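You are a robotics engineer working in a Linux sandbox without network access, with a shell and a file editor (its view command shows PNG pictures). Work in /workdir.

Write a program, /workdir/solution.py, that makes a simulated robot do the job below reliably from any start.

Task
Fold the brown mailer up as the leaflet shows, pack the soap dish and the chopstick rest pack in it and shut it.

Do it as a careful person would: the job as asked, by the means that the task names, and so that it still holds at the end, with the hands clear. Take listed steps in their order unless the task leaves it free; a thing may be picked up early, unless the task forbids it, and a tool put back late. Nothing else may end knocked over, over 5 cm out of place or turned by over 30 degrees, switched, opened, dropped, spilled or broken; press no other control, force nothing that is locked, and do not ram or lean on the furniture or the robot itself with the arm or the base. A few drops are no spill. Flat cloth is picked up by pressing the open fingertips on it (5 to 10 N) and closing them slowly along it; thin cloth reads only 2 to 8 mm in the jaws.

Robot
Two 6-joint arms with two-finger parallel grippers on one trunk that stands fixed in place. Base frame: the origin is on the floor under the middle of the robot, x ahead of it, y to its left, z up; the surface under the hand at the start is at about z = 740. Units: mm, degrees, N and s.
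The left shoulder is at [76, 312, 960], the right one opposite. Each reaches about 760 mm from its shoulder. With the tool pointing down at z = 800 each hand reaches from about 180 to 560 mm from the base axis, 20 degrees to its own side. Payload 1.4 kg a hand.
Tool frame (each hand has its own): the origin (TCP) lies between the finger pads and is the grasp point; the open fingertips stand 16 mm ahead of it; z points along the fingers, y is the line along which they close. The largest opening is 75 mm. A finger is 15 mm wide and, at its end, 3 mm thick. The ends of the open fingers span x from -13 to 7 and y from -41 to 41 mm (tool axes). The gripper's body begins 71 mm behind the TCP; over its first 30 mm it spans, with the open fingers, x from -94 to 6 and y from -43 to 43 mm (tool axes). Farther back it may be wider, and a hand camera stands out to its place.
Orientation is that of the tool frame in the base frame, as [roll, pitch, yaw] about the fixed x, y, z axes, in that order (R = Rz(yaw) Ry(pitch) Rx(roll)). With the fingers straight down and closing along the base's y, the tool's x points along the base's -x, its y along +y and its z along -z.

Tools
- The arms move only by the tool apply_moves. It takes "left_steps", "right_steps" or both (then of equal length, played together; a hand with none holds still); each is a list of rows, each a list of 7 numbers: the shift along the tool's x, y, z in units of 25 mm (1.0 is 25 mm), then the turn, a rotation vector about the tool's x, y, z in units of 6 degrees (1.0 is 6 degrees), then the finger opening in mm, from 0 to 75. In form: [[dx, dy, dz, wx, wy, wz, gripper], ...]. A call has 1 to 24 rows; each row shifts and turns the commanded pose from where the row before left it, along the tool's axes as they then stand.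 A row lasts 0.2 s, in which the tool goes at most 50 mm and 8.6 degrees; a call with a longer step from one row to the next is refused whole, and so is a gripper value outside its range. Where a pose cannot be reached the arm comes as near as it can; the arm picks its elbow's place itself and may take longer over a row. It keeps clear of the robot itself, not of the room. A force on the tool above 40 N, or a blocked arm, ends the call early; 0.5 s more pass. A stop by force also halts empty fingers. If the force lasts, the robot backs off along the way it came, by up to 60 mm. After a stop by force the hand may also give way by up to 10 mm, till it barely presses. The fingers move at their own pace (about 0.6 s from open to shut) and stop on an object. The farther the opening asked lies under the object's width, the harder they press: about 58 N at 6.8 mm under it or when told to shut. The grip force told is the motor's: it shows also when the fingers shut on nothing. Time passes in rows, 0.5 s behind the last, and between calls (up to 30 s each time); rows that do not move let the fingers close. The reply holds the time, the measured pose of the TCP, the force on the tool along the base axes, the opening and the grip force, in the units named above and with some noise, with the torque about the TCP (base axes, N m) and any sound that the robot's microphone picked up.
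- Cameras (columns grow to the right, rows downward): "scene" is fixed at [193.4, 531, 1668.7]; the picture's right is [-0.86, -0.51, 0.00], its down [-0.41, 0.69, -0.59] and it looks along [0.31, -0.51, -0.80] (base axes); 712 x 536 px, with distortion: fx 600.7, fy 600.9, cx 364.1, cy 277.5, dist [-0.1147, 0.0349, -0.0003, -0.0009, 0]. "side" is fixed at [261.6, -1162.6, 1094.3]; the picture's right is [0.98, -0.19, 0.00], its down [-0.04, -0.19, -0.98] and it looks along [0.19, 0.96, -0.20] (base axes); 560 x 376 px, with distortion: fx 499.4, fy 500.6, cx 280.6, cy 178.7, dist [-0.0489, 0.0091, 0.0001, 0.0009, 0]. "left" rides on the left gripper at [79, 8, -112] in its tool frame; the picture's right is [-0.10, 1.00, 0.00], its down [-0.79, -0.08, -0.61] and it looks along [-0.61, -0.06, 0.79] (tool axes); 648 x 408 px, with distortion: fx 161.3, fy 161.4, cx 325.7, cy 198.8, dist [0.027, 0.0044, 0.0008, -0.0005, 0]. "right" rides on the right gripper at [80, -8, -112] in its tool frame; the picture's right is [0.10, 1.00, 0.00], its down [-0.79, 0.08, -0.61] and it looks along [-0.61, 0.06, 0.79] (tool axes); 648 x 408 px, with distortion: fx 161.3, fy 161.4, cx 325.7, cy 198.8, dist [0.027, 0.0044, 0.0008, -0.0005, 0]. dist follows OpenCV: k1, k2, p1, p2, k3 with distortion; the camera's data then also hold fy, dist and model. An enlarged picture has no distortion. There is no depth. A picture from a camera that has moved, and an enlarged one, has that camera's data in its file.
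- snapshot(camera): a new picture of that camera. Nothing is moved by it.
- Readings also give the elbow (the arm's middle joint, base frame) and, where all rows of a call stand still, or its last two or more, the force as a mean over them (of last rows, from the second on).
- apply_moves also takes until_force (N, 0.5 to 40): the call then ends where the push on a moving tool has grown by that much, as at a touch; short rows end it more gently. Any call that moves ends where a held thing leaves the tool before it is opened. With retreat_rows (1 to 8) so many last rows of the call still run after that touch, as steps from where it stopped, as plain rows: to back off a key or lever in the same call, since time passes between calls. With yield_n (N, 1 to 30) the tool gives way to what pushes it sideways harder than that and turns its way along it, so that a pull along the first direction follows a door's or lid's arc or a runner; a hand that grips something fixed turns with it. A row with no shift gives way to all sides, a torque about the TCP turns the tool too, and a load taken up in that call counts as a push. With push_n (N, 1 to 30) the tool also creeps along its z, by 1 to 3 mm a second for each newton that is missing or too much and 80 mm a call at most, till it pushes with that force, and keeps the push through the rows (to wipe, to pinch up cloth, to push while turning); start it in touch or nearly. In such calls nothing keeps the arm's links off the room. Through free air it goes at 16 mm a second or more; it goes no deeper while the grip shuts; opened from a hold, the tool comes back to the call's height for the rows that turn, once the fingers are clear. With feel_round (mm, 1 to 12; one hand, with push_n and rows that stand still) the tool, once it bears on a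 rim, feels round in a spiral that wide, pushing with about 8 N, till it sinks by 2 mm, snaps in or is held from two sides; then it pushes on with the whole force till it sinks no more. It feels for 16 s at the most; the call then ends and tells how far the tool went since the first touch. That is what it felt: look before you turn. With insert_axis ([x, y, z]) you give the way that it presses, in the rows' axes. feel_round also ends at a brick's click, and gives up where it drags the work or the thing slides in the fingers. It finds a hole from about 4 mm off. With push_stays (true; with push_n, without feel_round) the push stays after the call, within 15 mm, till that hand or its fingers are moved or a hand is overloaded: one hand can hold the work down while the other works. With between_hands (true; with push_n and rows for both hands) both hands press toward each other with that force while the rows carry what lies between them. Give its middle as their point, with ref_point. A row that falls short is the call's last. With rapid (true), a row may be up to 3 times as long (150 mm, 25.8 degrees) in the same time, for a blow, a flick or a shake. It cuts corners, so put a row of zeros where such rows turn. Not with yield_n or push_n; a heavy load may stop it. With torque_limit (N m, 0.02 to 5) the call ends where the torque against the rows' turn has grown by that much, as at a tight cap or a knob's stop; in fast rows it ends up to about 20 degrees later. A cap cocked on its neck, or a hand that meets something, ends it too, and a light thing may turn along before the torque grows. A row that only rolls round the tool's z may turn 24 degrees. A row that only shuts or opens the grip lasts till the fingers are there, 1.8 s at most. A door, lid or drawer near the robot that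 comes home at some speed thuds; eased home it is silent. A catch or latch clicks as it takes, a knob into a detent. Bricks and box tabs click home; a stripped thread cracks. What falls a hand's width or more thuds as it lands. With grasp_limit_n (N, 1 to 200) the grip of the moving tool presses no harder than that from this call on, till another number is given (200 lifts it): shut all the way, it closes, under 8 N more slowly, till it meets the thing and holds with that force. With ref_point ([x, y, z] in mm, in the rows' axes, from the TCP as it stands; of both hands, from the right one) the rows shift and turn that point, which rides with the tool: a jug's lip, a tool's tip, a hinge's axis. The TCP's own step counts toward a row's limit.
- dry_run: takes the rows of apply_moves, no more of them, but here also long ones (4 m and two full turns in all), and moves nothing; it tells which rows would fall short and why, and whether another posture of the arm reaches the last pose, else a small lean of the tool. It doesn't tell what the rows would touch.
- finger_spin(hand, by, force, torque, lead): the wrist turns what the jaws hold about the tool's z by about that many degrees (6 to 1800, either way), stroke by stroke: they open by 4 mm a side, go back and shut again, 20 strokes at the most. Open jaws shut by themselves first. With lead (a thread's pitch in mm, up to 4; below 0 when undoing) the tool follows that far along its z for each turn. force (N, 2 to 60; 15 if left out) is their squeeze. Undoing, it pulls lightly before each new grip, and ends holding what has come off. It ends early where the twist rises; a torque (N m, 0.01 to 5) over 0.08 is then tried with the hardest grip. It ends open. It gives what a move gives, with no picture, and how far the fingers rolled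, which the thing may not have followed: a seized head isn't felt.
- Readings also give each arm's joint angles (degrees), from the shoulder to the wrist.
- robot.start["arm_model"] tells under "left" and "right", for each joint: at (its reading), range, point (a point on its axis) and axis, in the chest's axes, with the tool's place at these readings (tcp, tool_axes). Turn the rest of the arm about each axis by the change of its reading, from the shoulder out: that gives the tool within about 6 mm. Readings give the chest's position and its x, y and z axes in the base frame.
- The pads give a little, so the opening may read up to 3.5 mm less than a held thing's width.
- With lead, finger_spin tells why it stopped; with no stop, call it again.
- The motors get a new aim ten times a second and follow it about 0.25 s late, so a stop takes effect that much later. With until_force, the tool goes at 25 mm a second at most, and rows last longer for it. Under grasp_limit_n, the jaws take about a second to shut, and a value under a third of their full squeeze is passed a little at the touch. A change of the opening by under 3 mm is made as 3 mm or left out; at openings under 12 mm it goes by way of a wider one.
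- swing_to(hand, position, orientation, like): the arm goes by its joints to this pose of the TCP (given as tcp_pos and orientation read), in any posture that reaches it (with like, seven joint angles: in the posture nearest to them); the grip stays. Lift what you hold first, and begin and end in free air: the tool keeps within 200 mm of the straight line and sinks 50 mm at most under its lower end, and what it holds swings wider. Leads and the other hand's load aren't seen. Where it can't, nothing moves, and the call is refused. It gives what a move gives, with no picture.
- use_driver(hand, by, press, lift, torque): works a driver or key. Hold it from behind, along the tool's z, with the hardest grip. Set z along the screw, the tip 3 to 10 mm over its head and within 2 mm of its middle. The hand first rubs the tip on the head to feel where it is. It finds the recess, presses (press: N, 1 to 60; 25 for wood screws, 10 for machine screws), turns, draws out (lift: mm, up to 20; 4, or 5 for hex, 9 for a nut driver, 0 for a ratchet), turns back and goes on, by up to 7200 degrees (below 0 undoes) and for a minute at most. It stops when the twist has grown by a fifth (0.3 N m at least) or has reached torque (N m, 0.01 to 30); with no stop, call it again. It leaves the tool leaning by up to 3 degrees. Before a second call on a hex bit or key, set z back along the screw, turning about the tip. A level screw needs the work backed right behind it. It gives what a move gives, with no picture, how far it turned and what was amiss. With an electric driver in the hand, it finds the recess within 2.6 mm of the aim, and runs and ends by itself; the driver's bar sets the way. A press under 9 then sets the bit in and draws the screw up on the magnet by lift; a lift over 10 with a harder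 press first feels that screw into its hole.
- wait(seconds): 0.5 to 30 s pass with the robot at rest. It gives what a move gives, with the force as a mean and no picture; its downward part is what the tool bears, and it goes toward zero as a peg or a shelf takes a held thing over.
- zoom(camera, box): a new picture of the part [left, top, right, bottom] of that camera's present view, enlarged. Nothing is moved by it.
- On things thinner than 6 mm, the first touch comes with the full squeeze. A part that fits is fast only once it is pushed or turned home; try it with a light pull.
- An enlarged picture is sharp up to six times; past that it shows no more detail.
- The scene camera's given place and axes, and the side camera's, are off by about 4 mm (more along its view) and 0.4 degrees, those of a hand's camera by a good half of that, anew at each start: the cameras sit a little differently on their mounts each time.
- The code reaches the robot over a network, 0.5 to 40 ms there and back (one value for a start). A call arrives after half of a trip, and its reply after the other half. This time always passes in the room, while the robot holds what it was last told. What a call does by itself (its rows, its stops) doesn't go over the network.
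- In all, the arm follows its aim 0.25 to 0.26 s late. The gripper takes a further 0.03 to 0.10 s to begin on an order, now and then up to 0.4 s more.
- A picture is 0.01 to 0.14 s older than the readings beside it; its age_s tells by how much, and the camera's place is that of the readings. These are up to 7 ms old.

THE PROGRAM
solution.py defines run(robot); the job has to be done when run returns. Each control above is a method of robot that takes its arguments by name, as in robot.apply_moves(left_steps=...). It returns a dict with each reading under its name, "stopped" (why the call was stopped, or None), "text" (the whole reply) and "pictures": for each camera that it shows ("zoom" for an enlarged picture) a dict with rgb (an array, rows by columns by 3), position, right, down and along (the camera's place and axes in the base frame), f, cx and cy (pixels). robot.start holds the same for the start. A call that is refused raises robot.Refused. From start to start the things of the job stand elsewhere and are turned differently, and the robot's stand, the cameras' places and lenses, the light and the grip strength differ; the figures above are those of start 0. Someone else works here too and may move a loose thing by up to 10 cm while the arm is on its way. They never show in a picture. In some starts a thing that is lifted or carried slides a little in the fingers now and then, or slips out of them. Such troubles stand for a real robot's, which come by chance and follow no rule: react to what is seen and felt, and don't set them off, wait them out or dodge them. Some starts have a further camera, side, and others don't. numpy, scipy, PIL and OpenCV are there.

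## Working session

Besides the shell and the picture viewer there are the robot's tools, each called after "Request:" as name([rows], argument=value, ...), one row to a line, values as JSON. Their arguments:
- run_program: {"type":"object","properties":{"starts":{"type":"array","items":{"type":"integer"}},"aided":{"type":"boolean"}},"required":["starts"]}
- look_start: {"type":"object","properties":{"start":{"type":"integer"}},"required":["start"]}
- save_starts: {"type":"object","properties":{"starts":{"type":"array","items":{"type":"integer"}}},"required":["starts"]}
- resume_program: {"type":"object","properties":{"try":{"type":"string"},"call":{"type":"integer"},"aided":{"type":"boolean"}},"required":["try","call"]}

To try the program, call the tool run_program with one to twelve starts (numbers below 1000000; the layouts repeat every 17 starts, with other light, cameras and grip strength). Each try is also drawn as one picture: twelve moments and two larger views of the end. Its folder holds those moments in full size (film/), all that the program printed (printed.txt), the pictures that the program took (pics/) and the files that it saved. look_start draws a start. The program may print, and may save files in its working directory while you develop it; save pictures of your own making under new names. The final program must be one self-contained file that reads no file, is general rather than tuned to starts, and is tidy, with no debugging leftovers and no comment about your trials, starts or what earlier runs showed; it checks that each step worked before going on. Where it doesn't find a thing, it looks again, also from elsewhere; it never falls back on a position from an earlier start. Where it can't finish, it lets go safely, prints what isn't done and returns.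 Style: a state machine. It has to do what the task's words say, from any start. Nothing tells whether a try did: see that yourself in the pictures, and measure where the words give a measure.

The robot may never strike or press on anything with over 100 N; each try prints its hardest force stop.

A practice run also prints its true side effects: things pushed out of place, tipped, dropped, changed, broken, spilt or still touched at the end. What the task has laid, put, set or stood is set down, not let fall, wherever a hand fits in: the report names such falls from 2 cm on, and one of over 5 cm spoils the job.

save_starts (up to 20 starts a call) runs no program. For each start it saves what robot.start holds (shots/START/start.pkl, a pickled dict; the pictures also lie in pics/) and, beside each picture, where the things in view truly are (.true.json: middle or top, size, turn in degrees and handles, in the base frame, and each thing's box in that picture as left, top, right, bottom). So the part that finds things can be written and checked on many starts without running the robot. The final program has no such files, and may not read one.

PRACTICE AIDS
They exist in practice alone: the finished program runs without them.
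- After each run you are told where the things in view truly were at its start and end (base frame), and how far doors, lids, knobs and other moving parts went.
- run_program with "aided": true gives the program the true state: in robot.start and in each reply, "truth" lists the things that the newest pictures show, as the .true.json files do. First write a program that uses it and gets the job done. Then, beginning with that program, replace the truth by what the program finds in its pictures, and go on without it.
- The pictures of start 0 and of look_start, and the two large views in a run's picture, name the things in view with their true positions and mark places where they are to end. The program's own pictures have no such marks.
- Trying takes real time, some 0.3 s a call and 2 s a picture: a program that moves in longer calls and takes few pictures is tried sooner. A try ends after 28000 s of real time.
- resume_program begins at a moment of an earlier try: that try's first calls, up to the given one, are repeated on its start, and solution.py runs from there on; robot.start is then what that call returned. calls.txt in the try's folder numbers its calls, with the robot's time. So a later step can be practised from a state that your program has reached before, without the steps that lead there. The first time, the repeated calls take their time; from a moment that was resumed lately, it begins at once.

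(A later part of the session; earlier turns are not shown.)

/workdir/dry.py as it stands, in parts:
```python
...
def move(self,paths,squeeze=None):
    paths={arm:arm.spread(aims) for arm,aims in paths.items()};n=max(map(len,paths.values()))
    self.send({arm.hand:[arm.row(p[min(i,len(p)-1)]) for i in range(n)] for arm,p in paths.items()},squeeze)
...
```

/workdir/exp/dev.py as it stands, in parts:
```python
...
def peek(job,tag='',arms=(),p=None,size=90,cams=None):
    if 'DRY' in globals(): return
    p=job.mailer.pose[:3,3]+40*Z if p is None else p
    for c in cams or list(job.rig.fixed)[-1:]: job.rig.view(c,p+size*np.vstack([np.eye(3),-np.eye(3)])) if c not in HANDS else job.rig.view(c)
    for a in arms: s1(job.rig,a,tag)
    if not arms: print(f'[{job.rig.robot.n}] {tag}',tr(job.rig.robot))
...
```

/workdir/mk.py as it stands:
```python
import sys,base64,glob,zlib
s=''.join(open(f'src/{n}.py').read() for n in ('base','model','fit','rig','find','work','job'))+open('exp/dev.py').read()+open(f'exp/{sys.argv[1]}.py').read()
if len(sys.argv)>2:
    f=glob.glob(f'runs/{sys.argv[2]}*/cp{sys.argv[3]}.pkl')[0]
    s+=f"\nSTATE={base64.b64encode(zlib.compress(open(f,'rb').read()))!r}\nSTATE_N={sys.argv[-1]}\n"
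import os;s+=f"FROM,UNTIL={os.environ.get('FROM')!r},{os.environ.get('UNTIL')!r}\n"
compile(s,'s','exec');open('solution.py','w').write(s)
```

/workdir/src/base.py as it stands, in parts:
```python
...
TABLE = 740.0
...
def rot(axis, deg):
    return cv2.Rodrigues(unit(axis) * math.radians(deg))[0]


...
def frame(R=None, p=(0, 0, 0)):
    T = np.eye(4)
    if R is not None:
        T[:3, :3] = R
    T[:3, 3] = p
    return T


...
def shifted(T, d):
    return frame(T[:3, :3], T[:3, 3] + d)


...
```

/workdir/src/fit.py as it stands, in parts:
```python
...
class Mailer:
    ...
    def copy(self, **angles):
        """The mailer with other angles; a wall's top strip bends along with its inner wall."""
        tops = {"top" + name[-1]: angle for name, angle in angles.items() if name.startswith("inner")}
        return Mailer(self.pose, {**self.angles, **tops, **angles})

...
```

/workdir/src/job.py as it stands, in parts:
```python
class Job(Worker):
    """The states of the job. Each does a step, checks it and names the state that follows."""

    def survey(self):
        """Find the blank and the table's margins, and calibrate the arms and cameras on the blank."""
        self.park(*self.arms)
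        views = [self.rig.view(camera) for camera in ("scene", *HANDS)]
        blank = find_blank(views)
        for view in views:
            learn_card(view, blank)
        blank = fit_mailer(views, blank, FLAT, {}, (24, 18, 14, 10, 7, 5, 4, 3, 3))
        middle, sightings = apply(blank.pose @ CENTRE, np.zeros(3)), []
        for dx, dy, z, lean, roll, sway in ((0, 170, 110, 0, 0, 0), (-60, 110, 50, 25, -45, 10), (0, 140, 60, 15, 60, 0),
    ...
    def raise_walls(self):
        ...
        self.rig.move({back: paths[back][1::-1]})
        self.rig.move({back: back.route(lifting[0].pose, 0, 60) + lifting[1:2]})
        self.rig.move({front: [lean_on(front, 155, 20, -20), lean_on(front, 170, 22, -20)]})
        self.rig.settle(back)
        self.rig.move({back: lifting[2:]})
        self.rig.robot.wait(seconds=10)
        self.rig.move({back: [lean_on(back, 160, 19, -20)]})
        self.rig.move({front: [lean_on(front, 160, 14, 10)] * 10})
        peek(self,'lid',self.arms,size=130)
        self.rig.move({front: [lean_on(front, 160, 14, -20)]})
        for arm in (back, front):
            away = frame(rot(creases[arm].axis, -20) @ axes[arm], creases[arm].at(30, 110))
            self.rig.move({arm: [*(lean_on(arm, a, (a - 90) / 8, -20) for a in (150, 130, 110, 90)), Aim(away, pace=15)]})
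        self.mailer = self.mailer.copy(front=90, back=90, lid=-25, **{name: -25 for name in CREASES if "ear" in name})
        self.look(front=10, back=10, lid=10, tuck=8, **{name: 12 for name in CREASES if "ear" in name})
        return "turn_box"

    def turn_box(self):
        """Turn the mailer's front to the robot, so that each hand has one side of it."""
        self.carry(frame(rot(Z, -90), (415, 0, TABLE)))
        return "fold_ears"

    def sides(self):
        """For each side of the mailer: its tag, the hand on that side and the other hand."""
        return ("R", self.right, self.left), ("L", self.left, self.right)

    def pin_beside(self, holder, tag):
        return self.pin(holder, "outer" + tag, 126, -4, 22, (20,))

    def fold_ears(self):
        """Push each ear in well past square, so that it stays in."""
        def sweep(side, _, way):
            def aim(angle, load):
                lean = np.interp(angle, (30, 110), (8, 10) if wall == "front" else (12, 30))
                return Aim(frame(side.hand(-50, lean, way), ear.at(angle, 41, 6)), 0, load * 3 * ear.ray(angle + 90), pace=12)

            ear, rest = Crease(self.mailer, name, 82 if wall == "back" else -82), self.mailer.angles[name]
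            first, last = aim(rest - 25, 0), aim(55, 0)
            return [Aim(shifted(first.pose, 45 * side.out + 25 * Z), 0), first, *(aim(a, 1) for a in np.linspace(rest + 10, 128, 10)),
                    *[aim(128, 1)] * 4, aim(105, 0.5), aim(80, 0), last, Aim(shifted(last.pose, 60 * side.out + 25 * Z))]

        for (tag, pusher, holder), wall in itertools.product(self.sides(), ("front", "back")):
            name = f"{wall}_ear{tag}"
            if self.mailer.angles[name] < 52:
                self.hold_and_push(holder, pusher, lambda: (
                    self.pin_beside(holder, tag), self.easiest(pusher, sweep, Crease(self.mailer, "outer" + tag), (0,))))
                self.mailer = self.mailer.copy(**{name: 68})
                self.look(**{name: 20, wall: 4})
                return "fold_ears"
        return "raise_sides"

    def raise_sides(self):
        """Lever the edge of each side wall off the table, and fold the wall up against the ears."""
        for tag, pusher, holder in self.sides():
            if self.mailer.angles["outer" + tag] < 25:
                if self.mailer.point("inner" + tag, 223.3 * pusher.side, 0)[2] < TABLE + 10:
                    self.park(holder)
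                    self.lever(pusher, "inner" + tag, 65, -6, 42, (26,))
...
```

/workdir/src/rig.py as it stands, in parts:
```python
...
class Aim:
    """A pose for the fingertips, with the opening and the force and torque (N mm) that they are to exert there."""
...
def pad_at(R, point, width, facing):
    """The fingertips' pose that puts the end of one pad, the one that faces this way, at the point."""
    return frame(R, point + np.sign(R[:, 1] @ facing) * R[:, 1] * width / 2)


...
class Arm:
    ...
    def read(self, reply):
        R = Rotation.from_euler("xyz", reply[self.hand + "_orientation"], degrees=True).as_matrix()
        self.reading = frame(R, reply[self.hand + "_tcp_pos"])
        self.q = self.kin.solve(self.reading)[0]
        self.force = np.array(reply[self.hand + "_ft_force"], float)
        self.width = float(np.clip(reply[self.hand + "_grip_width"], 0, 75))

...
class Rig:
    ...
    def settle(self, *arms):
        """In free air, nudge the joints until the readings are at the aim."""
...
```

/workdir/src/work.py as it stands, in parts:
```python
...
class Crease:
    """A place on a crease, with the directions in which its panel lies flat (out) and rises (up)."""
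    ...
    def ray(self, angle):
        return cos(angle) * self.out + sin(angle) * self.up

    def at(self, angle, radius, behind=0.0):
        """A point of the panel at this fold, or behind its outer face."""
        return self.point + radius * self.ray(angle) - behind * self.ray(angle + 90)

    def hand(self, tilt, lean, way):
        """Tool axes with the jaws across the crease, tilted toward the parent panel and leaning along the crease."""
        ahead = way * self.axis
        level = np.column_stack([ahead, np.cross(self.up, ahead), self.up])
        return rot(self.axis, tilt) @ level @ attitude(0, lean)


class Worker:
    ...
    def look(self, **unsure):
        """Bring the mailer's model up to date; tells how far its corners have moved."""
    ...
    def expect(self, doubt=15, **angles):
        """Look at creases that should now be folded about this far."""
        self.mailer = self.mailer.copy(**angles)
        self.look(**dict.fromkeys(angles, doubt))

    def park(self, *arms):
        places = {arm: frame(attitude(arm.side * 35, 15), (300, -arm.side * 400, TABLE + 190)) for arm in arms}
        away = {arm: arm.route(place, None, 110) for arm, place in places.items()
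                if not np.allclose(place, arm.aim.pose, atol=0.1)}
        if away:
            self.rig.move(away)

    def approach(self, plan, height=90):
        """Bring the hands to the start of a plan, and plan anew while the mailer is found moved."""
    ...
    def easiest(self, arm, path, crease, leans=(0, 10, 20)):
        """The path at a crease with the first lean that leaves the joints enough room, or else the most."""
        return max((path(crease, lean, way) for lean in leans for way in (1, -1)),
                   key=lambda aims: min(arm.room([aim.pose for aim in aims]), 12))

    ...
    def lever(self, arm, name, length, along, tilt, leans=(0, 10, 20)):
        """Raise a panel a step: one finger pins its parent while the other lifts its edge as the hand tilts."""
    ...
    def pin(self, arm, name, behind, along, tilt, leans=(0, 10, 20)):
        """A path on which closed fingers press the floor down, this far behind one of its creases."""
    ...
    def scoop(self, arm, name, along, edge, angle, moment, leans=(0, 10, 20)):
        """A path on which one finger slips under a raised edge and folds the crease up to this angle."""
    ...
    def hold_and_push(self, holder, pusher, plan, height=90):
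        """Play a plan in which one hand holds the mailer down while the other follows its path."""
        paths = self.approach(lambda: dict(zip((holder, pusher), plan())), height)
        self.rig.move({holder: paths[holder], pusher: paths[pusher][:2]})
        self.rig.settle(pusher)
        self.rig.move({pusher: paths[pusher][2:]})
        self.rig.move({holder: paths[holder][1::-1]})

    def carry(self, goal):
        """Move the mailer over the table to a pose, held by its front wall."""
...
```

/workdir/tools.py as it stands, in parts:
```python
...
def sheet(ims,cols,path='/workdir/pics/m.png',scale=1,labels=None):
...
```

```bash
cd /workdir && python3 - <<'E'
s=open('src/job.py').read()
a=s.index('    def turn_box')
s=s[:a]+'''    def turn_box(self):
        """Turn the mailer's front to the robot, so that each hand has one side of it."""
        self.carry(frame(rot(Z, -90), (415, 0, TABLE)))
        return "lift_sides"

    def sides(self):
        """For each side of the mailer: its tag, the hand on that side and the other hand."""
        return ("R", self.right, self.left), ("L", self.left, self.right)

    def side_edge(self, tag):
        return self.mailer.point("inner" + tag, 223.3 if tag == "R" else -223.3, 0)

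    def pin_beside(self, holder, tag):
        return self.pin(holder, "outer" + tag, 128, -4, 22, (20,))

    def lift_sides(self):
        """Lever the edge of each side wall off the table."""
        for tag, arm, other in self.sides():
            if self.side_edge(tag)[2] < TABLE + 9:
                self.park(other)
                self.lever(arm, "inner" + tag, 65, -6, 42, (26,))
                return "lift_sides"
        return "fold_ears"

    def fold_ears(self):
        """Push each ear in well past square, so that it stays in."""
        def sweep(side, _, way):
            def aim(angle, load):
                R = side.hand(-50, np.interp(angle, (30, 110), (8, 10) if wall == "front" else (12, 30)), way)
                point = ear.at(max(angle, 0), 41, np.interp(angle, (0, 60), (14, 5))) + 53 * (ear.ray(min(angle, 0)) - ear.out)
                return Aim(frame(R, point), 0, load * (3 * ear.ray(angle + 90) - 1.5 * Z * (angle > 60)), pace=12)

            ear, rest = Crease(self.mailer, name, 80 if wall == "back" else -80), self.mailer.angles[name]
            first, last = aim(rest - 20, 0), aim(55, 0)
            return [Aim(shifted(first.pose, 45 * side.out + 25 * Z), 0), first, *(aim(a, 1) for a in np.linspace(rest + 10, 132, 10)),
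                    *[aim(132, 1)] * 6, aim(105, 0.5), aim(80, 0), last, Aim(shifted(last.pose, 60 * side.out + 25 * Z))]

        for (tag, pusher, holder), wall in itertools.product(self.sides(), ("back", "front")):
            name = f"{wall}_ear{tag}"
            if self.mailer.angles[name] < 52:
                self.hold_and_push(holder, pusher, lambda: (
                    self.pin_beside(holder, tag), self.easiest(pusher, sweep, Crease(self.mailer, "outer" + tag), (0,))))
                self.mailer = self.mailer.copy(**{name: 68})
                self.look(**{name: 20, wall: 4})
                return "fold_ears"
        return "raise_sides"

    def raise_sides(self):
        """Fold the next side wall up against the ears."""
        tag, pusher, holder = next(side for side in self.sides() if side[0] not in self.locked)
        if self.mailer.angles["outer" + tag] > 25:
            return "roll_side"
        self.hold_and_push(holder, pusher, lambda: (
            self.pin_beside(holder, tag), self.scoop(pusher, "outer" + tag, -4, self.side_edge(tag), 100, 400, (15,))))
        self.mailer = self.mailer.copy(**{"outer" + tag: 42})
        self.look(**{"outer" + tag: 15, "inner" + tag: 8, "front_ear" + tag: 6, "back_ear" + tag: 6})
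        return "raise_sides"

    def roll_side(self):
        """Roll the inner wall over the ears with one finger, and squeeze the double wall until its tabs lock."""
        def roll(crease, lean, way):
            def aim(outer, knee, load, behind=0.0):
                angle = outer + knee
                behind += np.interp(angle, (150, 190), (4.5, 1.5))
                point = crease.at(outer, 60) + 6.7 * crease.ray(outer + knee / 2) + 42 * crease.ray(angle) - behind * crease.ray(angle + 90)
                width = (2.5 - (point - crease.point) @ crease.out + np.interp(knee, (100, 130), (5, 0))) * np.interp(angle, (115, 150), (0, 1))
                force = load * np.interp(knee, (10, 40, 180), (2.5, 4, 6)) * crease.ray(angle + 90)
                R = crease.hand(np.interp(angle, (90, 180, 210), (-55, -10, 0)), lean, way)
                return Aim(pad_at(R, point, width, crease.out), width, force * Z if knee > 120 else force, pace=9)

            outer, knee = self.mailer.angles["outer" + tag], self.mailer.angles["top" + tag] + self.mailer.angles["inner" + tag]
            first, shut = aim(outer, knee, 0, 20), aim(90, 180, 0).pose
            return [Aim(shifted(first.pose, 40 * crease.out), 0), first, *(aim(a, knee, 1) for a in np.linspace(outer, 92, 5)),
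                    *(aim(np.interp(k, (60, 110), (92, 90)), k, 1) for k in np.linspace(knee, 180, 22)),
                    *[Aim(shut, 0)] * 6, *[Aim(shut, 26)] * 3, Aim(shifted(shut, -75 * shut[:3, 2]), pace=15)]

        tag, pusher, holder = next(side for side in self.sides() if side[0] not in self.locked)
        paths = self.approach(lambda: {holder: self.pin_beside(holder, tag),
                                       pusher: self.easiest(pusher, roll, Crease(self.mailer, "outer" + tag, -4), (22,))})
        self.rig.move({holder: paths[holder], pusher: paths[pusher][:2]})
        self.rig.settle(pusher)
        for a, b in ((2, 12), (12, 18), (18, 23), (23, 29), (29, 35), (35, 99)):
            self.rig.move({pusher: paths[pusher][a:b]})
            peek(self, 'roll', [pusher], Crease(self.mailer, "outer" + tag).point + 50 * Z, 60, ['scene', holder.hand])
        self.rig.move({holder: paths[holder][1::-1]})
        self.expect(6, **{part + tag: 90 for part in ("outer", "inner", "front_ear", "back_ear")})
        self.locked += tag
        return "raise_sides" if len(self.locked) < 2 else None
'''
s=s.replace('''names the state that follows."""
''','''names the state that follows."""

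    locked = ""
''')
s=s.replace("        peek(self,'lid',self.arms,size=130)\n","")
open('src/job.py','w').write(s)
E
python3 mk.py all; PANEL='lid tuck wingL wingR front back' python3 dry.py;  FROM=lift_sides python3 mk.py all 034 216
```

```text
panel(2.1, 'h8', 'front', 'right') lever:1128<lift_sides:1330
panel(2.0, 'h8', 'front', 'left') lever:1128<lift_sides:1330
slab(25.3, 'cam', 'slab', 'right') approach:998<hold_and_push:1161<fold_ears:1350
slab(23.7, 'cam', 'slab', 'right') hold_and_push:1162<fold_ears:1350
panel(5.3, 'h8', 'tuck', 'left') approach:998<hold_and_push:1161<fold_ears:1350
slab(25.2, 'cam', 'slab', 'left') approach:998<hold_and_push:1161<fold_ears:1350
slab(23.6, 'cam', 'slab', 'left') hold_and_push:1162<fold_ears:1350
dry done 297 s
```

```bash
cd /workdir && sed -i 's/65, -6, 42, (26,))/65, -2, 42, (26,))/; s/(8, 10) if wall/(2, 10) if wall/' src/job.py; FROM=lift_sides python3 mk.py all 034 216
```

```text
(no output)
```

Request:
resume_program(try="034_start12", call=216, aided=true)

```text
start 12: the program ran to its end; ended at 416 s after 132 calls; force stops 0; side effects: post box right inner is still touched; picture: runs/035_start12/film.png
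truly, at the start (base frame, mm): brown mailer middle [384.0, -7.0, 741.0], turned -128.0 degrees; soap dish middle [530.0, 313.0, 749.0], turned 112.0 degrees; brown mailer inside top [387.0, -9.0, 743.0], turned -128.0 degrees; chopstick rest pack middle [433.0, -319.0, 748.0], turned 134.0 degrees; brown mailer right back ear middle [379.0, -155.0, 741.0], turned to 0.0 degrees (shut 90.0, open 0.0); brown mailer right outer wall middle [306.0, -109.0, 741.0], turned to -0.0 degrees (shut 90.0, open 0.0); brown mailer right wall top middle [285.0, -135.0, 741.0], turned to 0.0 degrees (shut 90.0, open 0.0); brown mailer right inner wall middle [265.0, -161.0, 741.0], turned to 0.0 degrees (shut 90.0, open 0.0); brown mailer right lid wing middle [456.0, -200.0, 741.0], turned to 0.0 degrees (shut 90.0, open 0.0); brown mailer back wall middle [453.0, -60.0, 741.0], turned to -0.0 degrees (shut 90.0, open 0.0); brown mailer right front ear middle [242.0, -50.0, 741.0], turned to -0.0 degrees (shut 90.0, open 0.0); brown mailer lid middle [521.0, -113.0, 741.0], turned to -0.0 degrees (shut 90.0, open 0.0); brown mailer front wall middle [315.0, 46.0, 741.0], turned to 0.0 degrees (shut 90.0, open 0.0); brown mailer tuck flap middle [587.0, -163.0, 741.0], turned to -0.0 degrees (shut 90.0, open 0.0); brown mailer left back ear middle [526.0, 36.0, 741.0], turned to 0.0 degrees (shut 90.0, open 0.0); brown mailer left lid wing middle [589.0, -27.0, 741.0], turned to 0.0 degrees (shut 90.0, open 0.0)
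truly, at the end (base frame, mm): brown mailer middle [424.0, 7.0, 742.0], turned -95.0 degrees; soap dish middle [381.0, 459.0, 749.0], turned 180.0 degrees; chopstick rest pack middle [380.0, -464.0, 748.0], turned 180.0 degrees; brown mailer right inner wall middle [411.0, -141.0, 782.0], turned to 4.2 degrees (shut 90.0, open 0.0); brown mailer right wall top middle [410.0, -150.0, 750.0], turned to 96.5 degrees (shut 90.0, open 0.0); brown mailer right front ear middle [378.0, -97.0, 771.0], turned to 58.8 degrees (shut 90.0, open 0.0); brown mailer right outer wall middle [413.0, -121.0, 744.0], turned to 4.7 degrees (shut 90.0, open 0.0); brown mailer front wall middle [365.0, 12.0, 771.0], turned to 87.0 degrees (shut 90.0, open 0.0); brown mailer right back ear middle [453.0, -99.0, 773.0], turned to 70.7 degrees (shut 90.0, open 0.0); brown mailer left front ear middle [398.0, 112.0, 771.0], turned to 73.8 degrees (shut 90.0, open 0.0); brown mailer back wall middle [486.0, 2.0, 771.0], turned to 81.9 degrees (shut 90.0, open 0.0); brown mailer left back ear middle [471.0, 108.0, 773.0], turned to 68.2 degrees (shut 90.0, open 0.0); brown mailer left outer wall middle [435.0, 135.0, 742.0], turned to -0.0 degrees (shut 90.0, open 0.0); brown mailer right lid wing middle [507.0, -110.0, 851.0], turned to -1.4 degrees (shut 90.0, open 0.0); brown mailer left wall top middle [438.0, 168.0, 742.0], turned to 0.2 degrees (shut 90.0, open 0.0); brown mailer lid middle [516.0, -1.0, 850.0], turned to -20.0 degrees (shut 90.0, open 0.0)
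truly, parts that move: brown mailer right back ear turns from 90 (shut) to 0 (open) degrees: 0 at the start, -58.9 to 134.5 on the way, 70.7 at the end; brown mailer right outer wall turns from 90 (shut) to 0 (open) degrees: -0 at the start, -0.1 to 90.4 on the way, 4.7 at the end; brown mailer right wall top turns from 90 (shut) to 0 (open) degrees: 0 at the start, 0 to 96.5 on the way, 96.5 at the end; brown mailer right inner wall turns from 90 (shut) to 0 (open) degrees: 0 at the start, 0 to 36.6 on the way, 4.2 at the end; brown mailer right lid wing turns from 90 (shut) to 0 (open) degrees: 0 at the start, -1.5 to 0.1 on the way, -1.4 at the end; brown mailer back wall turns from 90 (shut) to 0 (open) degrees: -0 at the start, -0 to 156.3 on the way, 81.9 at the end; brown mailer right front ear turns from 90 (shut) to 0 (open) degrees: -0 at the start, -34.6 to 131.1 on the way, 58.8 at the end; brown mailer lid turns from 90 (shut) to 0 (open) degrees: -0 at the start, -45.7 to 7.9 on the way, -20 at the end
real 200 EXC Trouble('stopped in row 6 (right hand): the held thing left the tool; the commanded pose is now
```

```bash
cd /workdir && ./p
```

```text
runs/035_start12
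== lift_sides cp216 t0
[232] q0.92 box 416,-1,-92 innerR=13
[248] q0.94 box 417,0,-92 innerL=13
== fold_ears cp248 t297
[263] q0.92 box 417,0,-92 back=81 beR=71
[279] q0.91 box 417,0,-92 front=83 feR=76
[284] q0.93 box 421,3,-94 beL=-30
[300] q0.91 box 422,3,-94 back=79 beL=68
[316] q0.88 box 422,3,-94 front=81 feL=74
== raise_sides cp316 t375
[331] q0.87 box 422,3,-94 back=76 innerR=15 BAD kneeR:10/17
== roll_side cp331 t398
[336] q0.88 box 422,3,-94 outerR=41 BAD kneeR:11/17
[341] roll r e[-1.5 9. 2.6] F[-2. -2. 2.] w22 box 422,3,-94 beR=91 feR=90 innerR=37 outerR=90 topR=14
[344] roll r e[0.3 10.6 14.5] F[-2. -1. 12.] w56 box 422,2,-94 innerR=35 topR=25
[347] roll r e[1.1 15.3 35.3] F[-6. 1. 21.] w44 box 422,2,-94 beR=92 innerR=26 topR=39
 ! 348 stopped in row 6 (right hand): the held thing left the tool; the commanded pose is now the measured one
EXC Trouble('stopped in row 6 (right hand): the held thing left the tool; the commanded pose is now the measured one') [('play', 1468), ('roll_side', 1392), ('move', 714), ('send', 704)]
```

```bash
cd /workdir && ls runs/035*/pics/*.png | tail -6 | xargs -n1 basename | tr '\n' ' '; python3 - <<'E'
import glob,cv2
from tools import sheet
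fs=sorted(glob.glob('runs/035*/pics/*.png'))[-6:]
ims=[cv2.imread(f)[...,::-1] for f in fs]
ims=[cv2.resize(i,(440,330)) if 'zoom' in f else cv2.resize(i[110:320,270:550],(440,330),interpolation=cv2.INTER_CUBIC) for i,f in zip(ims,fs)]
sheet(ims[::2]+ims[1::2],3)
E
```

```text
382_zoom.png 383_left.png 385_zoom.png 386_left.png 388_zoom.png 389_left.png 
```

View /workdir/pics/m.png

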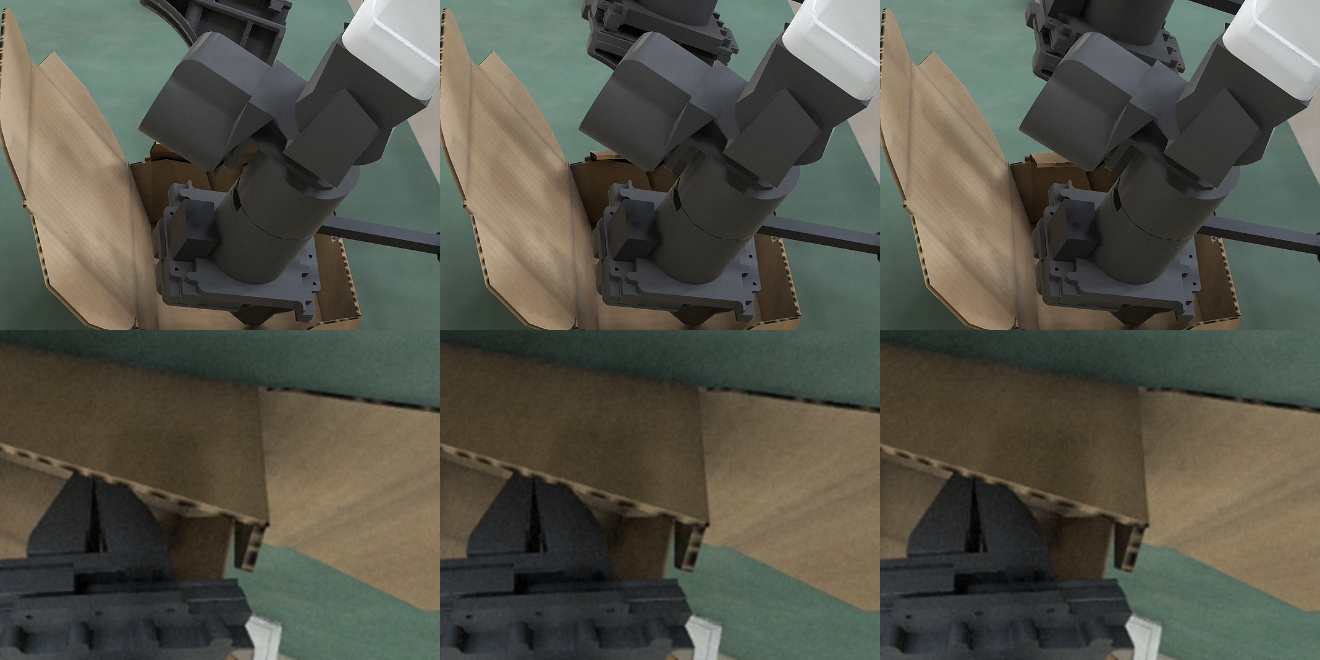

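```bash
cd /workdir && python3 - <<'E'
s=open('src/job.py').read()
s=s.replace("+ 42 * crease.ray(angle) - behind","+ 32 * crease.ray(angle) - behind").replace("np.interp(knee, (100, 130), (5, 0))","np.interp(knee, (105, 140), (10, 0))")
s=s.replace("(2.5, 4, 6)) * crease","(1.5, 3, 6)) * crease").replace("force * Z if knee > 120 else force","force * Z if knee > 50 else force")
s=s.replace("['scene', holder.hand]","['side', pusher.hand]")
open('src/job.py','w').write(s)
E
cat > pk.py <<'E'
#!/usr/bin/env python3
import glob,cv2,sys
from tools import sheet
# pk.py n [skip] : last n peek pairs (zoom, hand)
n=int(sys.argv[1]);k=int(sys.argv[2]) if len(sys.argv)>2 else 0
fs=sorted(glob.glob(sorted(glob.glob('runs/*'))[-1]+'/pics/*.png'),key=lambda f:int(f.split('/')[-1].split('_')[0]));fs=fs[:len(fs)-k][-2*n:]
ims=[cv2.imread(f)[...,::-1] for f in fs];S=(280,210)
ims=[cv2.resize(i,S,interpolation=cv2.INTER_AREA) if 'zoom' in f else cv2.resize(i[130:280,235:435],S,interpolation=cv2.INTER_CUBIC) for i,f in zip(ims,fs)]
sheet(ims[::2]+ims[1::2],n)
E
chmod +x pk.py; python3 mk.py all 035 331
```

```text
(no output)
```

Request:
resume_program(try="035_start12", call=331, aided=true)

```text
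start 12: the program ran to its end; ended at 474 s after 81 calls; force stops 0; side effects: none; picture: runs/036_start12/film.png
truly, at the start (base frame, mm): brown mailer middle [384.0, -7.0, 741.0], turned -128.0 degrees; soap dish middle [530.0, 313.0, 749.0], turned 112.0 degrees; brown mailer inside top [387.0, -9.0, 743.0], turned -128.0 degrees; chopstick rest pack middle [433.0, -319.0, 748.0], turned 134.0 degrees; brown mailer right back ear middle [379.0, -155.0, 741.0], turned to 0.0 degrees (shut 90.0, open 0.0); brown mailer right outer wall middle [306.0, -109.0, 741.0], turned to -0.0 degrees (shut 90.0, open 0.0); brown mailer right wall top middle [285.0, -135.0, 741.0], turned to 0.0 degrees (shut 90.0, open 0.0); brown mailer right inner wall middle [265.0, -161.0, 741.0], turned to 0.0 degrees (shut 90.0, open 0.0); brown mailer right lid wing middle [456.0, -200.0, 741.0], turned to 0.0 degrees (shut 90.0, open 0.0); brown mailer back wall middle [453.0, -60.0, 741.0], turned to -0.0 degrees (shut 90.0, open 0.0); brown mailer right front ear middle [242.0, -50.0, 741.0], turned to -0.0 degrees (shut 90.0, open 0.0); brown mailer lid middle [521.0, -113.0, 741.0], turned to -0.0 degrees (shut 90.0, open 0.0); brown mailer front wall middle [315.0, 46.0, 741.0], turned to 0.0 degrees (shut 90.0, open 0.0); brown mailer tuck flap middle [587.0, -163.0, 741.0], turned to -0.0 degrees (shut 90.0, open 0.0); brown mailer left back ear middle [526.0, 36.0, 741.0], turned to 0.0 degrees (shut 90.0, open 0.0); brown mailer left lid wing middle [589.0, -27.0, 741.0], turned to 0.0 degrees (shut 90.0, open 0.0)
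truly, at the end (base frame, mm): brown mailer middle [423.0, 5.0, 741.0], turned -95.0 degrees; soap dish middle [381.0, 459.0, 749.0], turned 180.0 degrees; brown mailer inside top [427.0, 5.0, 743.0], turned -95.0 degrees; chopstick rest pack middle [380.0, -464.0, 748.0], turned 180.0 degrees; brown mailer left inner wall middle [433.0, 126.0, 816.0], turned to 67.3 degrees (shut 90.0, open 0.0); brown mailer front wall middle [360.0, 10.0, 771.0], turned to 78.5 degrees (shut 90.0, open 0.0); brown mailer right front ear middle [376.0, -93.0, 775.0], turned to 75.7 degrees (shut 90.0, open 0.0); brown mailer left front ear middle [393.0, 108.0, 775.0], turned to 77.0 degrees (shut 90.0, open 0.0); brown mailer back wall middle [488.0, 0.0, 771.0], turned to 76.5 degrees (shut 90.0, open 0.0); brown mailer right back ear middle [456.0, -101.0, 775.0], turned to 71.6 degrees (shut 90.0, open 0.0); brown mailer left wall top middle [435.0, 143.0, 790.0], turned to 13.5 degrees (shut 90.0, open 0.0); brown mailer right outer wall middle [414.0, -115.0, 762.0], turned to 42.0 degrees (shut 90.0, open 0.0); brown mailer right inner wall middle [413.0, -125.0, 812.0], turned to 66.7 degrees (shut 90.0, open 0.0); brown mailer left outer wall middle [433.0, 122.0, 764.0], turned to 49.4 degrees (shut 90.0, open 0.0); brown mailer right wall top middle [412.0, -139.0, 785.0], turned to 15.2 degrees (shut 90.0, open 0.0); brown mailer left back ear middle [472.0, 103.0, 775.0], turned to 75.4 degrees (shut 90.0, open 0.0)
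truly, parts that move: brown mailer right back ear turns from 90 (shut) to 0 (open) degrees: 0 at the start, -32.4 to 134.5 on the way, 71.6 at the end; brown mailer right outer wall turns from 90 (shut) to 0 (open) degrees: -0 at the start, -0.1 to 90.7 on the way, 42 at the end; brown mailer right wall top turns from 90 (shut) to 0 (open) degrees: 0 at the start, 0 to 37.9 on the way, 15.2 at the end; brown mailer right inner wall turns from 90 (shut) to 0 (open) degrees: 0 at the start, 0 to 121.1 on the way, 66.7 at the end; brown mailer right lid wing turns from 90 (shut) to 0 (open) degrees: 0 at the start, -1.4 to 0 on the way, -1.3 at the end; brown mailer back wall turns from 90 (shut) to 0 (open) degrees: -0 at the start, -0 to 87.4 on the way, 76.5 at the end; brown mailer right front ear turns from 90 (shut) to 0 (open) degrees: -0 at the start, -17.6 to 131.1 on the way, 75.7 at the end; brown mailer lid turns from 90 (shut) to 0 (open) degrees: -0 at the start, -19.8 to -0 on the way, -19.8 at the end
real 108 == None cp412 t474
```

```bash
cd /workdir && ./p
```

```text
runs/036_start12
== roll_side cp331 t0
[336] q0.88 box 422,3,-94 outerR=41 BAD kneeR:11/17
[343] roll r e[1.1 6.2 2.7] F[-3. -1. 2.] w21 box 422,2,-94 beR=91 feR=92 innerR=35 outerR=91 topR=14
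[346] roll r e[1.1 2.4 -3.7] F[-2. -1. 2.] w52 box 422,2,-94 beR=89 feR=89 innerR=86 outerR=89 topR=16
[349] roll r e[0.2 3. -3.6] F[1. 0. 2.] w36 box 422,2,-94 innerR=121 topR=13
[352] roll r e[1.2 5.9 11. ] F[1. -1. 6.] w21 box 422,2,-94 topR=30
[355] roll r e[1.7 3.3 10.7] F[-2. -3. 8.] w18 box 422,2,-94 innerR=119 topR=38
[358] roll r e[-0.1 0.6 0.3] F[0. -0. -2.] w24 box 422,2,-94 beR=77 feR=78 innerR=68 outerR=50 topR=16
[363] q0.75 box 422,2,-94 BAD beR:82/77 feR:83/78 outerR:85/50 kneeR:179/83
== raise_sides cp363 t422
[368] q0.71 box 423,4,-95 outerR=48 BAD beR:82/76 feR:82/77 outerR:86/48 kneeR:179/83
[380] q0.62 box 423,5,-95 back=74 front=78 innerL=15 beR=71 feR=76 outerR=43 BAD beR:82/71 feR:82/76 outerR:86/43 kneeR:180/82 kneeL:6/16
== roll_side cp380 t447
[385] q0.67 box 423,5,-95 outerL=40 BAD outerL:44/40 beR:81/71 feR:82/76 outerR:86/43 kneeR:181/82 kneeL:7/16
[392] roll l e[-0.6 -5.6 4.9] F[-0. 1. 1.] w17 box 423,5,-95 beL=91 feL=90 innerL=32 outerL=90 topL=12
[395] roll l e[0.8 -2.1 -2.2] F[0. 0. 2.] w50 box 423,5,-95 beL=89 innerL=82 outerL=88 topL=15
[398] roll l e[0. -2.2 -2.2] F[2. -2. 2.] w36 box 423,5,-95 innerL=119 outerL=90 topL=12
[401] roll l e[1. -5. 12.4] F[0. -2. 8.] w23 box 423,5,-95 topL=25
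[404] roll l e[0.8 -3.6 12.1] F[-1. 1. 7.] w20 box 423,5,-95 back=76 topL=32
[407] roll l e[-1.2 3. 0.2] F[4. -2. -0.] w27 box 423,5,-95 beL=76 feL=77 innerL=68 outerL=50 topL=14
[412] q0.54 box 423,5,-95 BAD outerL:83/49 beR:81/72 feR:81/76 outerR:86/42 kneeR:183/82 kneeL:182/81
== None cp412 t474
```

```bash
cd /workdir
UNTIL=lift_sides python3 mk.py all
```

```text
(no output)
```

Request:
run_program(starts=[0,3,7,15], aided=true)

```text
start 0: the program ran to its end; ended at 88 s after 87 calls; force stops 0; side effects: post box is still touched; post box left inner is still touched; picture: runs/037_start0/film.png
truly, at the start (base frame, mm): brown mailer middle [444.0, 57.0, 741.0], turned -72.0 degrees; soap dish middle [617.0, 342.0, 749.0], turned -66.0 degrees; brown mailer inside top [448.0, 58.0, 743.0], turned -72.0 degrees; chopstick rest pack middle [515.0, -277.0, 748.0], turned -124.0 degrees; brown mailer right front ear middle [400.0, -85.0, 741.0], turned to -0.0 degrees (shut 90.0, open 0.0); brown mailer front wall middle [362.0, 29.0, 741.0], turned to 0.0 degrees (shut 90.0, open 0.0); brown mailer right outer wall middle [485.0, -65.0, 741.0], turned to -0.0 degrees (shut 90.0, open 0.0); brown mailer right wall top middle [495.0, -97.0, 741.0], turned to 0.0 degrees (shut 90.0, open 0.0); brown mailer right inner wall middle [506.0, -128.0, 741.0], turned to 0.0 degrees (shut 90.0, open 0.0); brown mailer left front ear middle [325.0, 144.0, 741.0], turned to -0.0 degrees (shut 90.0, open 0.0); brown mailer right back ear middle [564.0, -30.0, 741.0], turned to 0.0 degrees (shut 90.0, open 0.0); brown mailer back wall middle [528.0, 84.0, 741.0], turned to -0.0 degrees (shut 90.0, open 0.0); brown mailer left outer wall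 middle [404.0, 179.0, 741.0], turned to -0.0 degrees (shut 90.0, open 0.0); brown mailer left inner wall middle [383.0, 241.0, 741.0], turned to 0.0 degrees (shut 90.0, open 0.0); brown mailer left wall top middle [393.0, 210.0, 741.0], turned to 0.0 degrees (shut 90.0, open 0.0); brown mailer right lid wing middle [644.0, 8.0, 741.0], turned to 0.0 degrees (shut 90.0, open 0.0)
truly, at the end (base frame, mm): brown mailer middle [397.0, 1.0, 741.0], turned -47.0 degrees; soap dish middle [381.0, 460.0, 749.0], turned 180.0 degrees; brown mailer inside top [400.0, 4.0, 743.0], turned -47.0 degrees; chopstick rest pack middle [375.0, -465.0, 748.0], turned 179.0 degrees; brown mailer left back ear middle [379.0, 148.0, 742.0], turned to 0.1 degrees (shut 90.0, open 0.0); brown mailer right outer wall middle [484.0, -94.0, 742.0], turned to 0.0 degrees (shut 90.0, open 0.0); brown mailer left wall top middle [288.0, 120.0, 742.0], turned to -0.1 degrees (shut 90.0, open 0.0); brown mailer left inner wall middle [265.0, 144.0, 742.0], turned to 0.1 degrees (shut 90.0, open 0.0); brown mailer left outer wall middle [310.0, 96.0, 742.0], turned to 0.0 degrees (shut 90.0, open 0.0); brown mailer right front ear middle [415.0, -146.0, 742.0], turned to 0.0 degrees (shut 90.0, open 0.0); brown mailer right wall top middle [507.0, -118.0, 742.0], turned to 0.0 degrees (shut 90.0, open 0.0); brown mailer front wall middle [333.0, -58.0, 742.0], turned to 0.0 degrees (shut 90.0, open 0.0); brown mailer right inner wall middle [529.0, -142.0, 742.0], turned to 0.0 degrees (shut 90.0, open 0.0); brown mailer right back ear middle [542.0, -29.0, 742.0], turned to 0.1 degrees (shut 90.0, open 0.0); brown mailer left lid wing middle [452.0, 199.0, 742.0], turned to 0.0 degrees (shut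 90.0, open 0.0); brown mailer back wall middle [462.0, 60.0, 741.0], turned to 0.0 degrees (shut 90.0, open 0.0)
truly, parts that move: brown mailer right front ear turns from 90 (shut) to 0 (open) degrees: -0 at the start, -0 to -0 on the way, 0 at the end; brown mailer front wall turns from 90 (shut) to 0 (open) degrees: 0 at the start, 0 to 0 on the way, 0 at the end; brown mailer right outer wall turns from 90 (shut) to 0 (open) degrees: -0 at the start, -0 to -0 on the way, 0 at the end; brown mailer right wall top turns from 90 (shut) to 0 (open) degrees: 0 at the start, 0 to 0 on the way, 0 at the end; brown mailer right inner wall turns from 90 (shut) to 0 (open) degrees: 0 at the start, 0 to 0 on the way, 0 at the end; brown mailer left front ear turns from 90 (shut) to 0 (open) degrees: -0 at the start, -0 to -0 on the way, -0 at the end; brown mailer right back ear turns from 90 (shut) to 0 (open) degrees: 0 at the start, 0 to 0.1 on the way, 0.1 at the end; brown mailer back wall turns from 90 (shut) to 0 (open) degrees: -0 at the start, -0 to -0 on the way, 0 at the end
real 93 EXC Trouble('a pose was out of reach') [('play', 1468), ('place_blank', 1247), ('slide', 1085), ('mo

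start 3: the program ran to its end; ended at 171 s after 182 calls; force stops 1, the hardest at 40 N; side effects: post box is still touched; picture: runs/037_start3/film.png
truly, at the start (base frame, mm): brown mailer middle [331.0, 100.0, 741.0], turned -117.0 degrees; soap dish middle [352.0, 438.0, 749.0], turned -134.0 degrees; brown mailer inside top [335.0, 99.0, 743.0], turned -117.0 degrees; chopstick rest pack middle [265.0, -170.0, 748.0], turned -35.0 degrees; brown mailer right outer wall middle [272.0, -14.0, 741.0], turned to -0.0 degrees (shut 90.0, open 0.0); brown mailer right wall top middle [257.0, -43.0, 741.0], turned to 0.0 degrees (shut 90.0, open 0.0); brown mailer left front ear middle [310.0, 247.0, 741.0], turned to -0.0 degrees (shut 90.0, open 0.0); brown mailer right inner wall middle [242.0, -72.0, 741.0], turned to 0.0 degrees (shut 90.0, open 0.0); brown mailer right front ear middle [199.0, 33.0, 741.0], turned to -0.0 degrees (shut 90.0, open 0.0); brown mailer right back ear middle [352.0, -46.0, 741.0], turned to 0.0 degrees (shut 90.0, open 0.0); brown mailer left outer wall middle [391.0, 214.0, 741.0], turned to -0.0 degrees (shut 90.0, open 0.0); brown mailer left wall top middle [406.0, 244.0, 741.0], turned to 0.0 degrees (shut 90.0, open 0.0); brown mailer left inner wall middle [421.0, 273.0, 741.0], turned to 0.0 degrees (shut 90.0, open 0.0); brown mailer front wall middle [254.0, 141.0, 741.0], turned to 0.0 degrees (shut 90.0, open 0.0); brown mailer back wall middle [409.0, 60.0, 741.0], turned to -0.0 degrees (shut 90.0, open 0.0); brown mailer right lid wing middle [436.0, -77.0, 741.0], turned to 0.0 degrees (shut 90.0, open 0.0)
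truly, at the end (base frame, mm): brown mailer middle [387.0, 40.0, 742.0], turned -178.0 degrees; soap dish middle [352.0, 438.0, 749.0], turned -134.0 degrees; brown mailer inside top [387.0, 36.0, 743.0], turned -178.0 degrees; chopstick rest pack middle [368.0, -474.0, 748.0], turned -5.0 degrees; brown mailer front wall middle [385.0, 127.0, 744.0], turned to 3.9 degrees (shut 90.0, open 0.0); brown mailer right front ear middle [264.0, 123.0, 743.0], turned to 0.0 degrees (shut 90.0, open 0.0); brown mailer right outer wall middle [259.0, 36.0, 742.0], turned to 0.2 degrees (shut 90.0, open 0.0); brown mailer left front ear middle [505.0, 130.0, 743.0], turned to 0.1 degrees (shut 90.0, open 0.0); brown mailer right wall top middle [225.0, 35.0, 742.0], turned to -0.0 degrees (shut 90.0, open 0.0); brown mailer back wall middle [390.0, -48.0, 742.0], turned to 0.0 degrees (shut 90.0, open 0.0); brown mailer left outer wall middle [516.0, 44.0, 742.0], turned to 0.0 degrees (shut 90.0, open 0.0); brown mailer right inner wall middle [193.0, 34.0, 742.0], turned to -0.0 degrees (shut 90.0, open 0.0); brown mailer right back ear middle [269.0, -50.0, 742.0], turned to 0.0 degrees (shut 90.0, open 0.0); brown mailer left wall top middle [549.0, 45.0, 742.0], turned to 0.0 degrees (shut 90.0, open 0.0); brown mailer left back ear middle [510.0, -43.0, 742.0], turned to 0.1 degrees (shut 90.0, open 0.0); brown mailer left inner wall middle [582.0, 46.0, 742.0], turned to 0.0 degrees (shut 90.0, open 0.0)
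truly, parts that move: brown mailer right outer wall turns from 90 (shut) to 0 (open) degrees: -0 at the start, -0 to 0.2 on the way, 0.2 at the end; brown mailer right wall top turns from 90 (shut) to 0 (open) degrees: 0 at the start, 0 to 0 on the way, -0 at the end; brown mailer left front ear turns from 90 (shut) to 0 (open) degrees: -0 at the start, -0 to 0.1 on the way, 0.1 at the end; brown mailer right inner wall turns from 90 (shut) to 0 (open) degrees: 0 at the start, 0 to 0 on the way, -0 at the end; brown mailer right front ear turns from 90 (shut) to 0 (open) degrees: -0 at the start, -0 to -0 on the way, 0 at the end; brown mailer right back ear turns from 90 (shut) to 0 (open) degrees: 0 at the start, 0 to 0 on the way, 0 at the end; brown mailer left outer wall turns from 90 (shut) to 0 (open) degrees: -0 at the start, -0 to -0 on the way, 0 at the end; brown mailer left wall top turns from 90 (shut) to 0 (open) degrees: 0 at the start, 0 to 0 on the way, 0 at the end
real 196 EXC Trouble('stopped in row 22 (left hand): the force on the tool passed its limit at 40 N (the read

start 7: the program ran to its end; ended at 279 s after 249 calls; force stops 0; side effects: none; picture: runs/037_start7/film.png
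truly, at the start (base frame, mm): brown mailer middle [425.0, 58.0, 741.0], turned -51.0 degrees; soap dish middle [485.0, 368.0, 749.0], turned 174.0 degrees; brown mailer inside top [428.0, 60.0, 743.0], turned -51.0 degrees; chopstick rest pack middle [447.0, -270.0, 748.0], turned 27.0 degrees; brown mailer left outer wall middle [344.0, 157.0, 741.0], turned to -0.0 degrees (shut 90.0, open 0.0); brown mailer left wall top middle [323.0, 183.0, 741.0], turned to 0.0 degrees (shut 90.0, open 0.0); brown mailer left front ear middle [283.0, 97.0, 741.0], turned to -0.0 degrees (shut 90.0, open 0.0); brown mailer left inner wall middle [303.0, 209.0, 741.0], turned to 0.0 degrees (shut 90.0, open 0.0); brown mailer front wall middle [357.0, 3.0, 741.0], turned to 0.0 degrees (shut 90.0, open 0.0); brown mailer left back ear middle [417.0, 205.0, 741.0], turned to 0.0 degrees (shut 90.0, open 0.0); brown mailer right front ear middle [434.0, -90.0, 741.0], turned to -0.0 degrees (shut 90.0, open 0.0); brown mailer back wall middle [493.0, 113.0, 741.0], turned to -0.0 degrees (shut 90.0, open 0.0); brown mailer left lid wing middle [492.0, 252.0, 741.0], turned to 0.0 degrees (shut 90.0, open 0.0); brown mailer right outer wall middle [506.0, -42.0, 741.0], turned to -0.0 degrees (shut 90.0, open 0.0); brown mailer lid middle [560.0, 167.0, 741.0], turned to -0.0 degrees (shut 90.0, open 0.0); brown mailer right wall top middle [527.0, -68.0, 741.0], turned to 0.0 degrees (shut 90.0, open 0.0)
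truly, at the end (base frame, mm): brown mailer middle [417.0, -6.0, 741.0], turned -89.0 degrees; soap dish middle [381.0, 461.0, 749.0], turned 179.0 degrees; brown mailer inside top [421.0, -6.0, 743.0], turned -89.0 degrees; chopstick rest pack middle [380.0, -463.0, 748.0], turned -1.0 degrees; brown mailer front wall middle [359.0, -7.0, 771.0], turned to 88.5 degrees (shut 90.0, open 0.0); brown mailer right front ear middle [352.0, -125.0, 770.0], turned to -23.8 degrees (shut 90.0, open 0.0); brown mailer back wall middle [476.0, -4.0, 772.0], turned to 88.1 degrees (shut 90.0, open 0.0); brown mailer lid middle [499.0, -4.0, 853.0], turned to -21.6 degrees (shut 90.0, open 0.0); brown mailer right outer wall middle [420.0, -134.0, 742.0], turned to 0.1 degrees (shut 90.0, open 0.0); brown mailer left front ear middle [346.0, 111.0, 770.0], turned to -23.8 degrees (shut 90.0, open 0.0); brown mailer right lid wing middle [502.0, -113.0, 853.0], turned to -1.3 degrees (shut 90.0, open 0.0); brown mailer right back ear middle [493.0, -120.0, 770.0], turned to -34.3 degrees (shut 90.0, open 0.0); brown mailer right wall top middle [421.0, -167.0, 742.0], turned to 0.0 degrees (shut 90.0, open 0.0); brown mailer tuck flap middle [521.0, -3.0, 930.0], turned to 23.2 degrees (shut 90.0, open 0.0); brown mailer left outer wall middle [414.0, 123.0, 742.0], turned to 0.0 degrees (shut 90.0, open 0.0); brown mailer left lid wing middle [497.0, 105.0, 853.0], turned to -1.3 degrees (shut 90.0, open 0.0)
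truly, parts that move: brown mailer left outer wall turns from 90 (shut) to 0 (open) degrees: -0 at the start, -0 to 0.1 on the way, 0 at the end; brown mailer left wall top turns from 90 (shut) to 0 (open) degrees: 0 at the start, 0 to 0 on the way, -0 at the end; brown mailer left front ear turns from 90 (shut) to 0 (open) degrees: -0 at the start, -44.9 to -0 on the way, -23.8 at the end; brown mailer left inner wall turns from 90 (shut) to 0 (open) degrees: 0 at the start, 0 to 0 on the way, 0 at the end; brown mailer front wall turns from 90 (shut) to 0 (open) degrees: 0 at the start, 0 to 152.8 on the way, 88.5 at the end; brown mailer left back ear turns from 90 (shut) to 0 (open) degrees: 0 at the start, -61.9 to 0.1 on the way, -34.4 at the end; brown mailer right front ear turns from 90 (shut) to 0 (open) degrees: -0 at the start, -44.9 to -0 on the way, -23.8 at the end; brown mailer back wall turns from 90 (shut) to 0 (open) degrees: -0 at the start, -0 to 157.2 on the way, 88.1 at the end
real 317 == lift_sides cp249 t279

start 15: the program ran to its end; ended at 218 s after 233 calls; force stops 0; side effects: post box is still touched; picture: runs/037_start15/film.png
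truly, at the start (base frame, mm): brown mailer middle [308.0, -14.0, 741.0], turned -83.0 degrees; soap dish middle [432.0, 314.0, 749.0], turned 18.0 degrees; brown mailer inside top [312.0, -13.0, 743.0], turned -83.0 degrees; chopstick rest pack middle [316.0, -324.0, 748.0], turned 71.0 degrees; brown mailer right outer wall middle [323.0, -141.0, 741.0], turned to -0.0 degrees (shut 90.0, open 0.0); brown mailer left outer wall middle [292.0, 114.0, 741.0], turned to -0.0 degrees (shut 90.0, open 0.0); brown mailer right wall top middle [328.0, -174.0, 741.0], turned to 0.0 degrees (shut 90.0, open 0.0); brown mailer left front ear middle [208.0, 95.0, 741.0], turned to -0.0 degrees (shut 90.0, open 0.0); brown mailer right front ear middle [237.0, -144.0, 741.0], turned to -0.0 degrees (shut 90.0, open 0.0); brown mailer left wall top middle [288.0, 147.0, 741.0], turned to 0.0 degrees (shut 90.0, open 0.0); brown mailer right inner wall middle [332.0, -207.0, 741.0], turned to 0.0 degrees (shut 90.0, open 0.0); brown mailer left inner wall middle [284.0, 179.0, 741.0], turned to 0.0 degrees (shut 90.0, open 0.0); brown mailer right back ear middle [408.0, -123.0, 741.0], turned to 0.0 degrees (shut 90.0, open 0.0); brown mailer front wall middle [221.0, -24.0, 741.0], turned to 0.0 degrees (shut 90.0, open 0.0); brown mailer left back ear middle [379.0, 116.0, 741.0], turned to 0.0 degrees (shut 90.0, open 0.0); brown mailer back wall middle [395.0, -3.0, 741.0], turned to -0.0 degrees (shut 90.0, open 0.0)
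truly, at the end (base frame, mm): brown mailer middle [362.0, -51.0, 741.0], turned -4.0 degrees; soap dish middle [386.0, 454.0, 749.0], turned -1.0 degrees; brown mailer inside top [363.0, -47.0, 743.0], turned -4.0 degrees; chopstick rest pack middle [372.0, -471.0, 748.0], turned -1.0 degrees; brown mailer front wall middle [357.0, -138.0, 744.0], turned to 5.6 degrees (shut 90.0, open 0.0); brown mailer left front ear middle [237.0, -129.0, 744.0], turned to 0.0 degrees (shut 90.0, open 0.0); brown mailer left outer wall middle [234.0, -43.0, 742.0], turned to 0.0 degrees (shut 90.0, open 0.0); brown mailer left wall top middle [201.0, -41.0, 742.0], turned to -0.0 degrees (shut 90.0, open 0.0); brown mailer right front ear middle [477.0, -145.0, 744.0], turned to 0.0 degrees (shut 90.0, open 0.0); brown mailer back wall middle [368.0, 36.0, 742.0], turned to 0.0 degrees (shut 90.0, open 0.0); brown mailer left inner wall middle [168.0, -38.0, 742.0], turned to -0.0 degrees (shut 90.0, open 0.0); brown mailer right outer wall middle [491.0, -60.0, 742.0], turned to 0.0 degrees (shut 90.0, open 0.0); brown mailer left back ear middle [248.0, 43.0, 742.0], turned to 0.0 degrees (shut 90.0, open 0.0); brown mailer right wall top middle [524.0, -62.0, 742.0], turned to 0.1 degrees (shut 90.0, open 0.0); brown mailer right back ear middle [488.0, 27.0, 742.0], turned to 0.1 degrees (shut 90.0, open 0.0); brown mailer right inner wall middle [557.0, -64.0, 742.0], turned to -0.0 degrees (shut 90.0, open 0.0)
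truly, parts that move: brown mailer right outer wall turns from 90 (shut) to 0 (open) degrees: -0 at the start, -0 to -0 on the way, 0 at the end; brown mailer left outer wall turns from 90 (shut) to 0 (open) degrees: -0 at the start, -0 to -0 on the way, 0 at the end; brown mailer right wall top turns from 90 (shut) to 0 (open) degrees: 0 at the start, 0 to 0.1 on the way, 0.1 at the end; brown mailer left front ear turns from 90 (shut) to 0 (open) degrees: -0 at the start, -0 to -0 on the way, 0 at the end; brown mailer right front ear turns from 90 (shut) to 0 (open) degrees: -0 at the start, -0 to -0 on the way, 0 at the end; brown mailer left wall top turns from 90 (shut) to 0 (open) degrees: 0 at the start, 0 to 0 on the way, -0 at the end; brown mailer right inner wall turns from 90 (shut) to 0 (open) degrees: 0 at the start, 0 to 0 on the way, -0 at the end; brown mailer left inner wall turns from 90 (shut) to 0 (open) degrees: 0 at the start, 0 to 0 on the way, -0 at the end
real 245 EXC Trouble('a pose was out of reach') [('play', 1468), ('lift_edges', 1257), ('lever', 1128), ('mov
```

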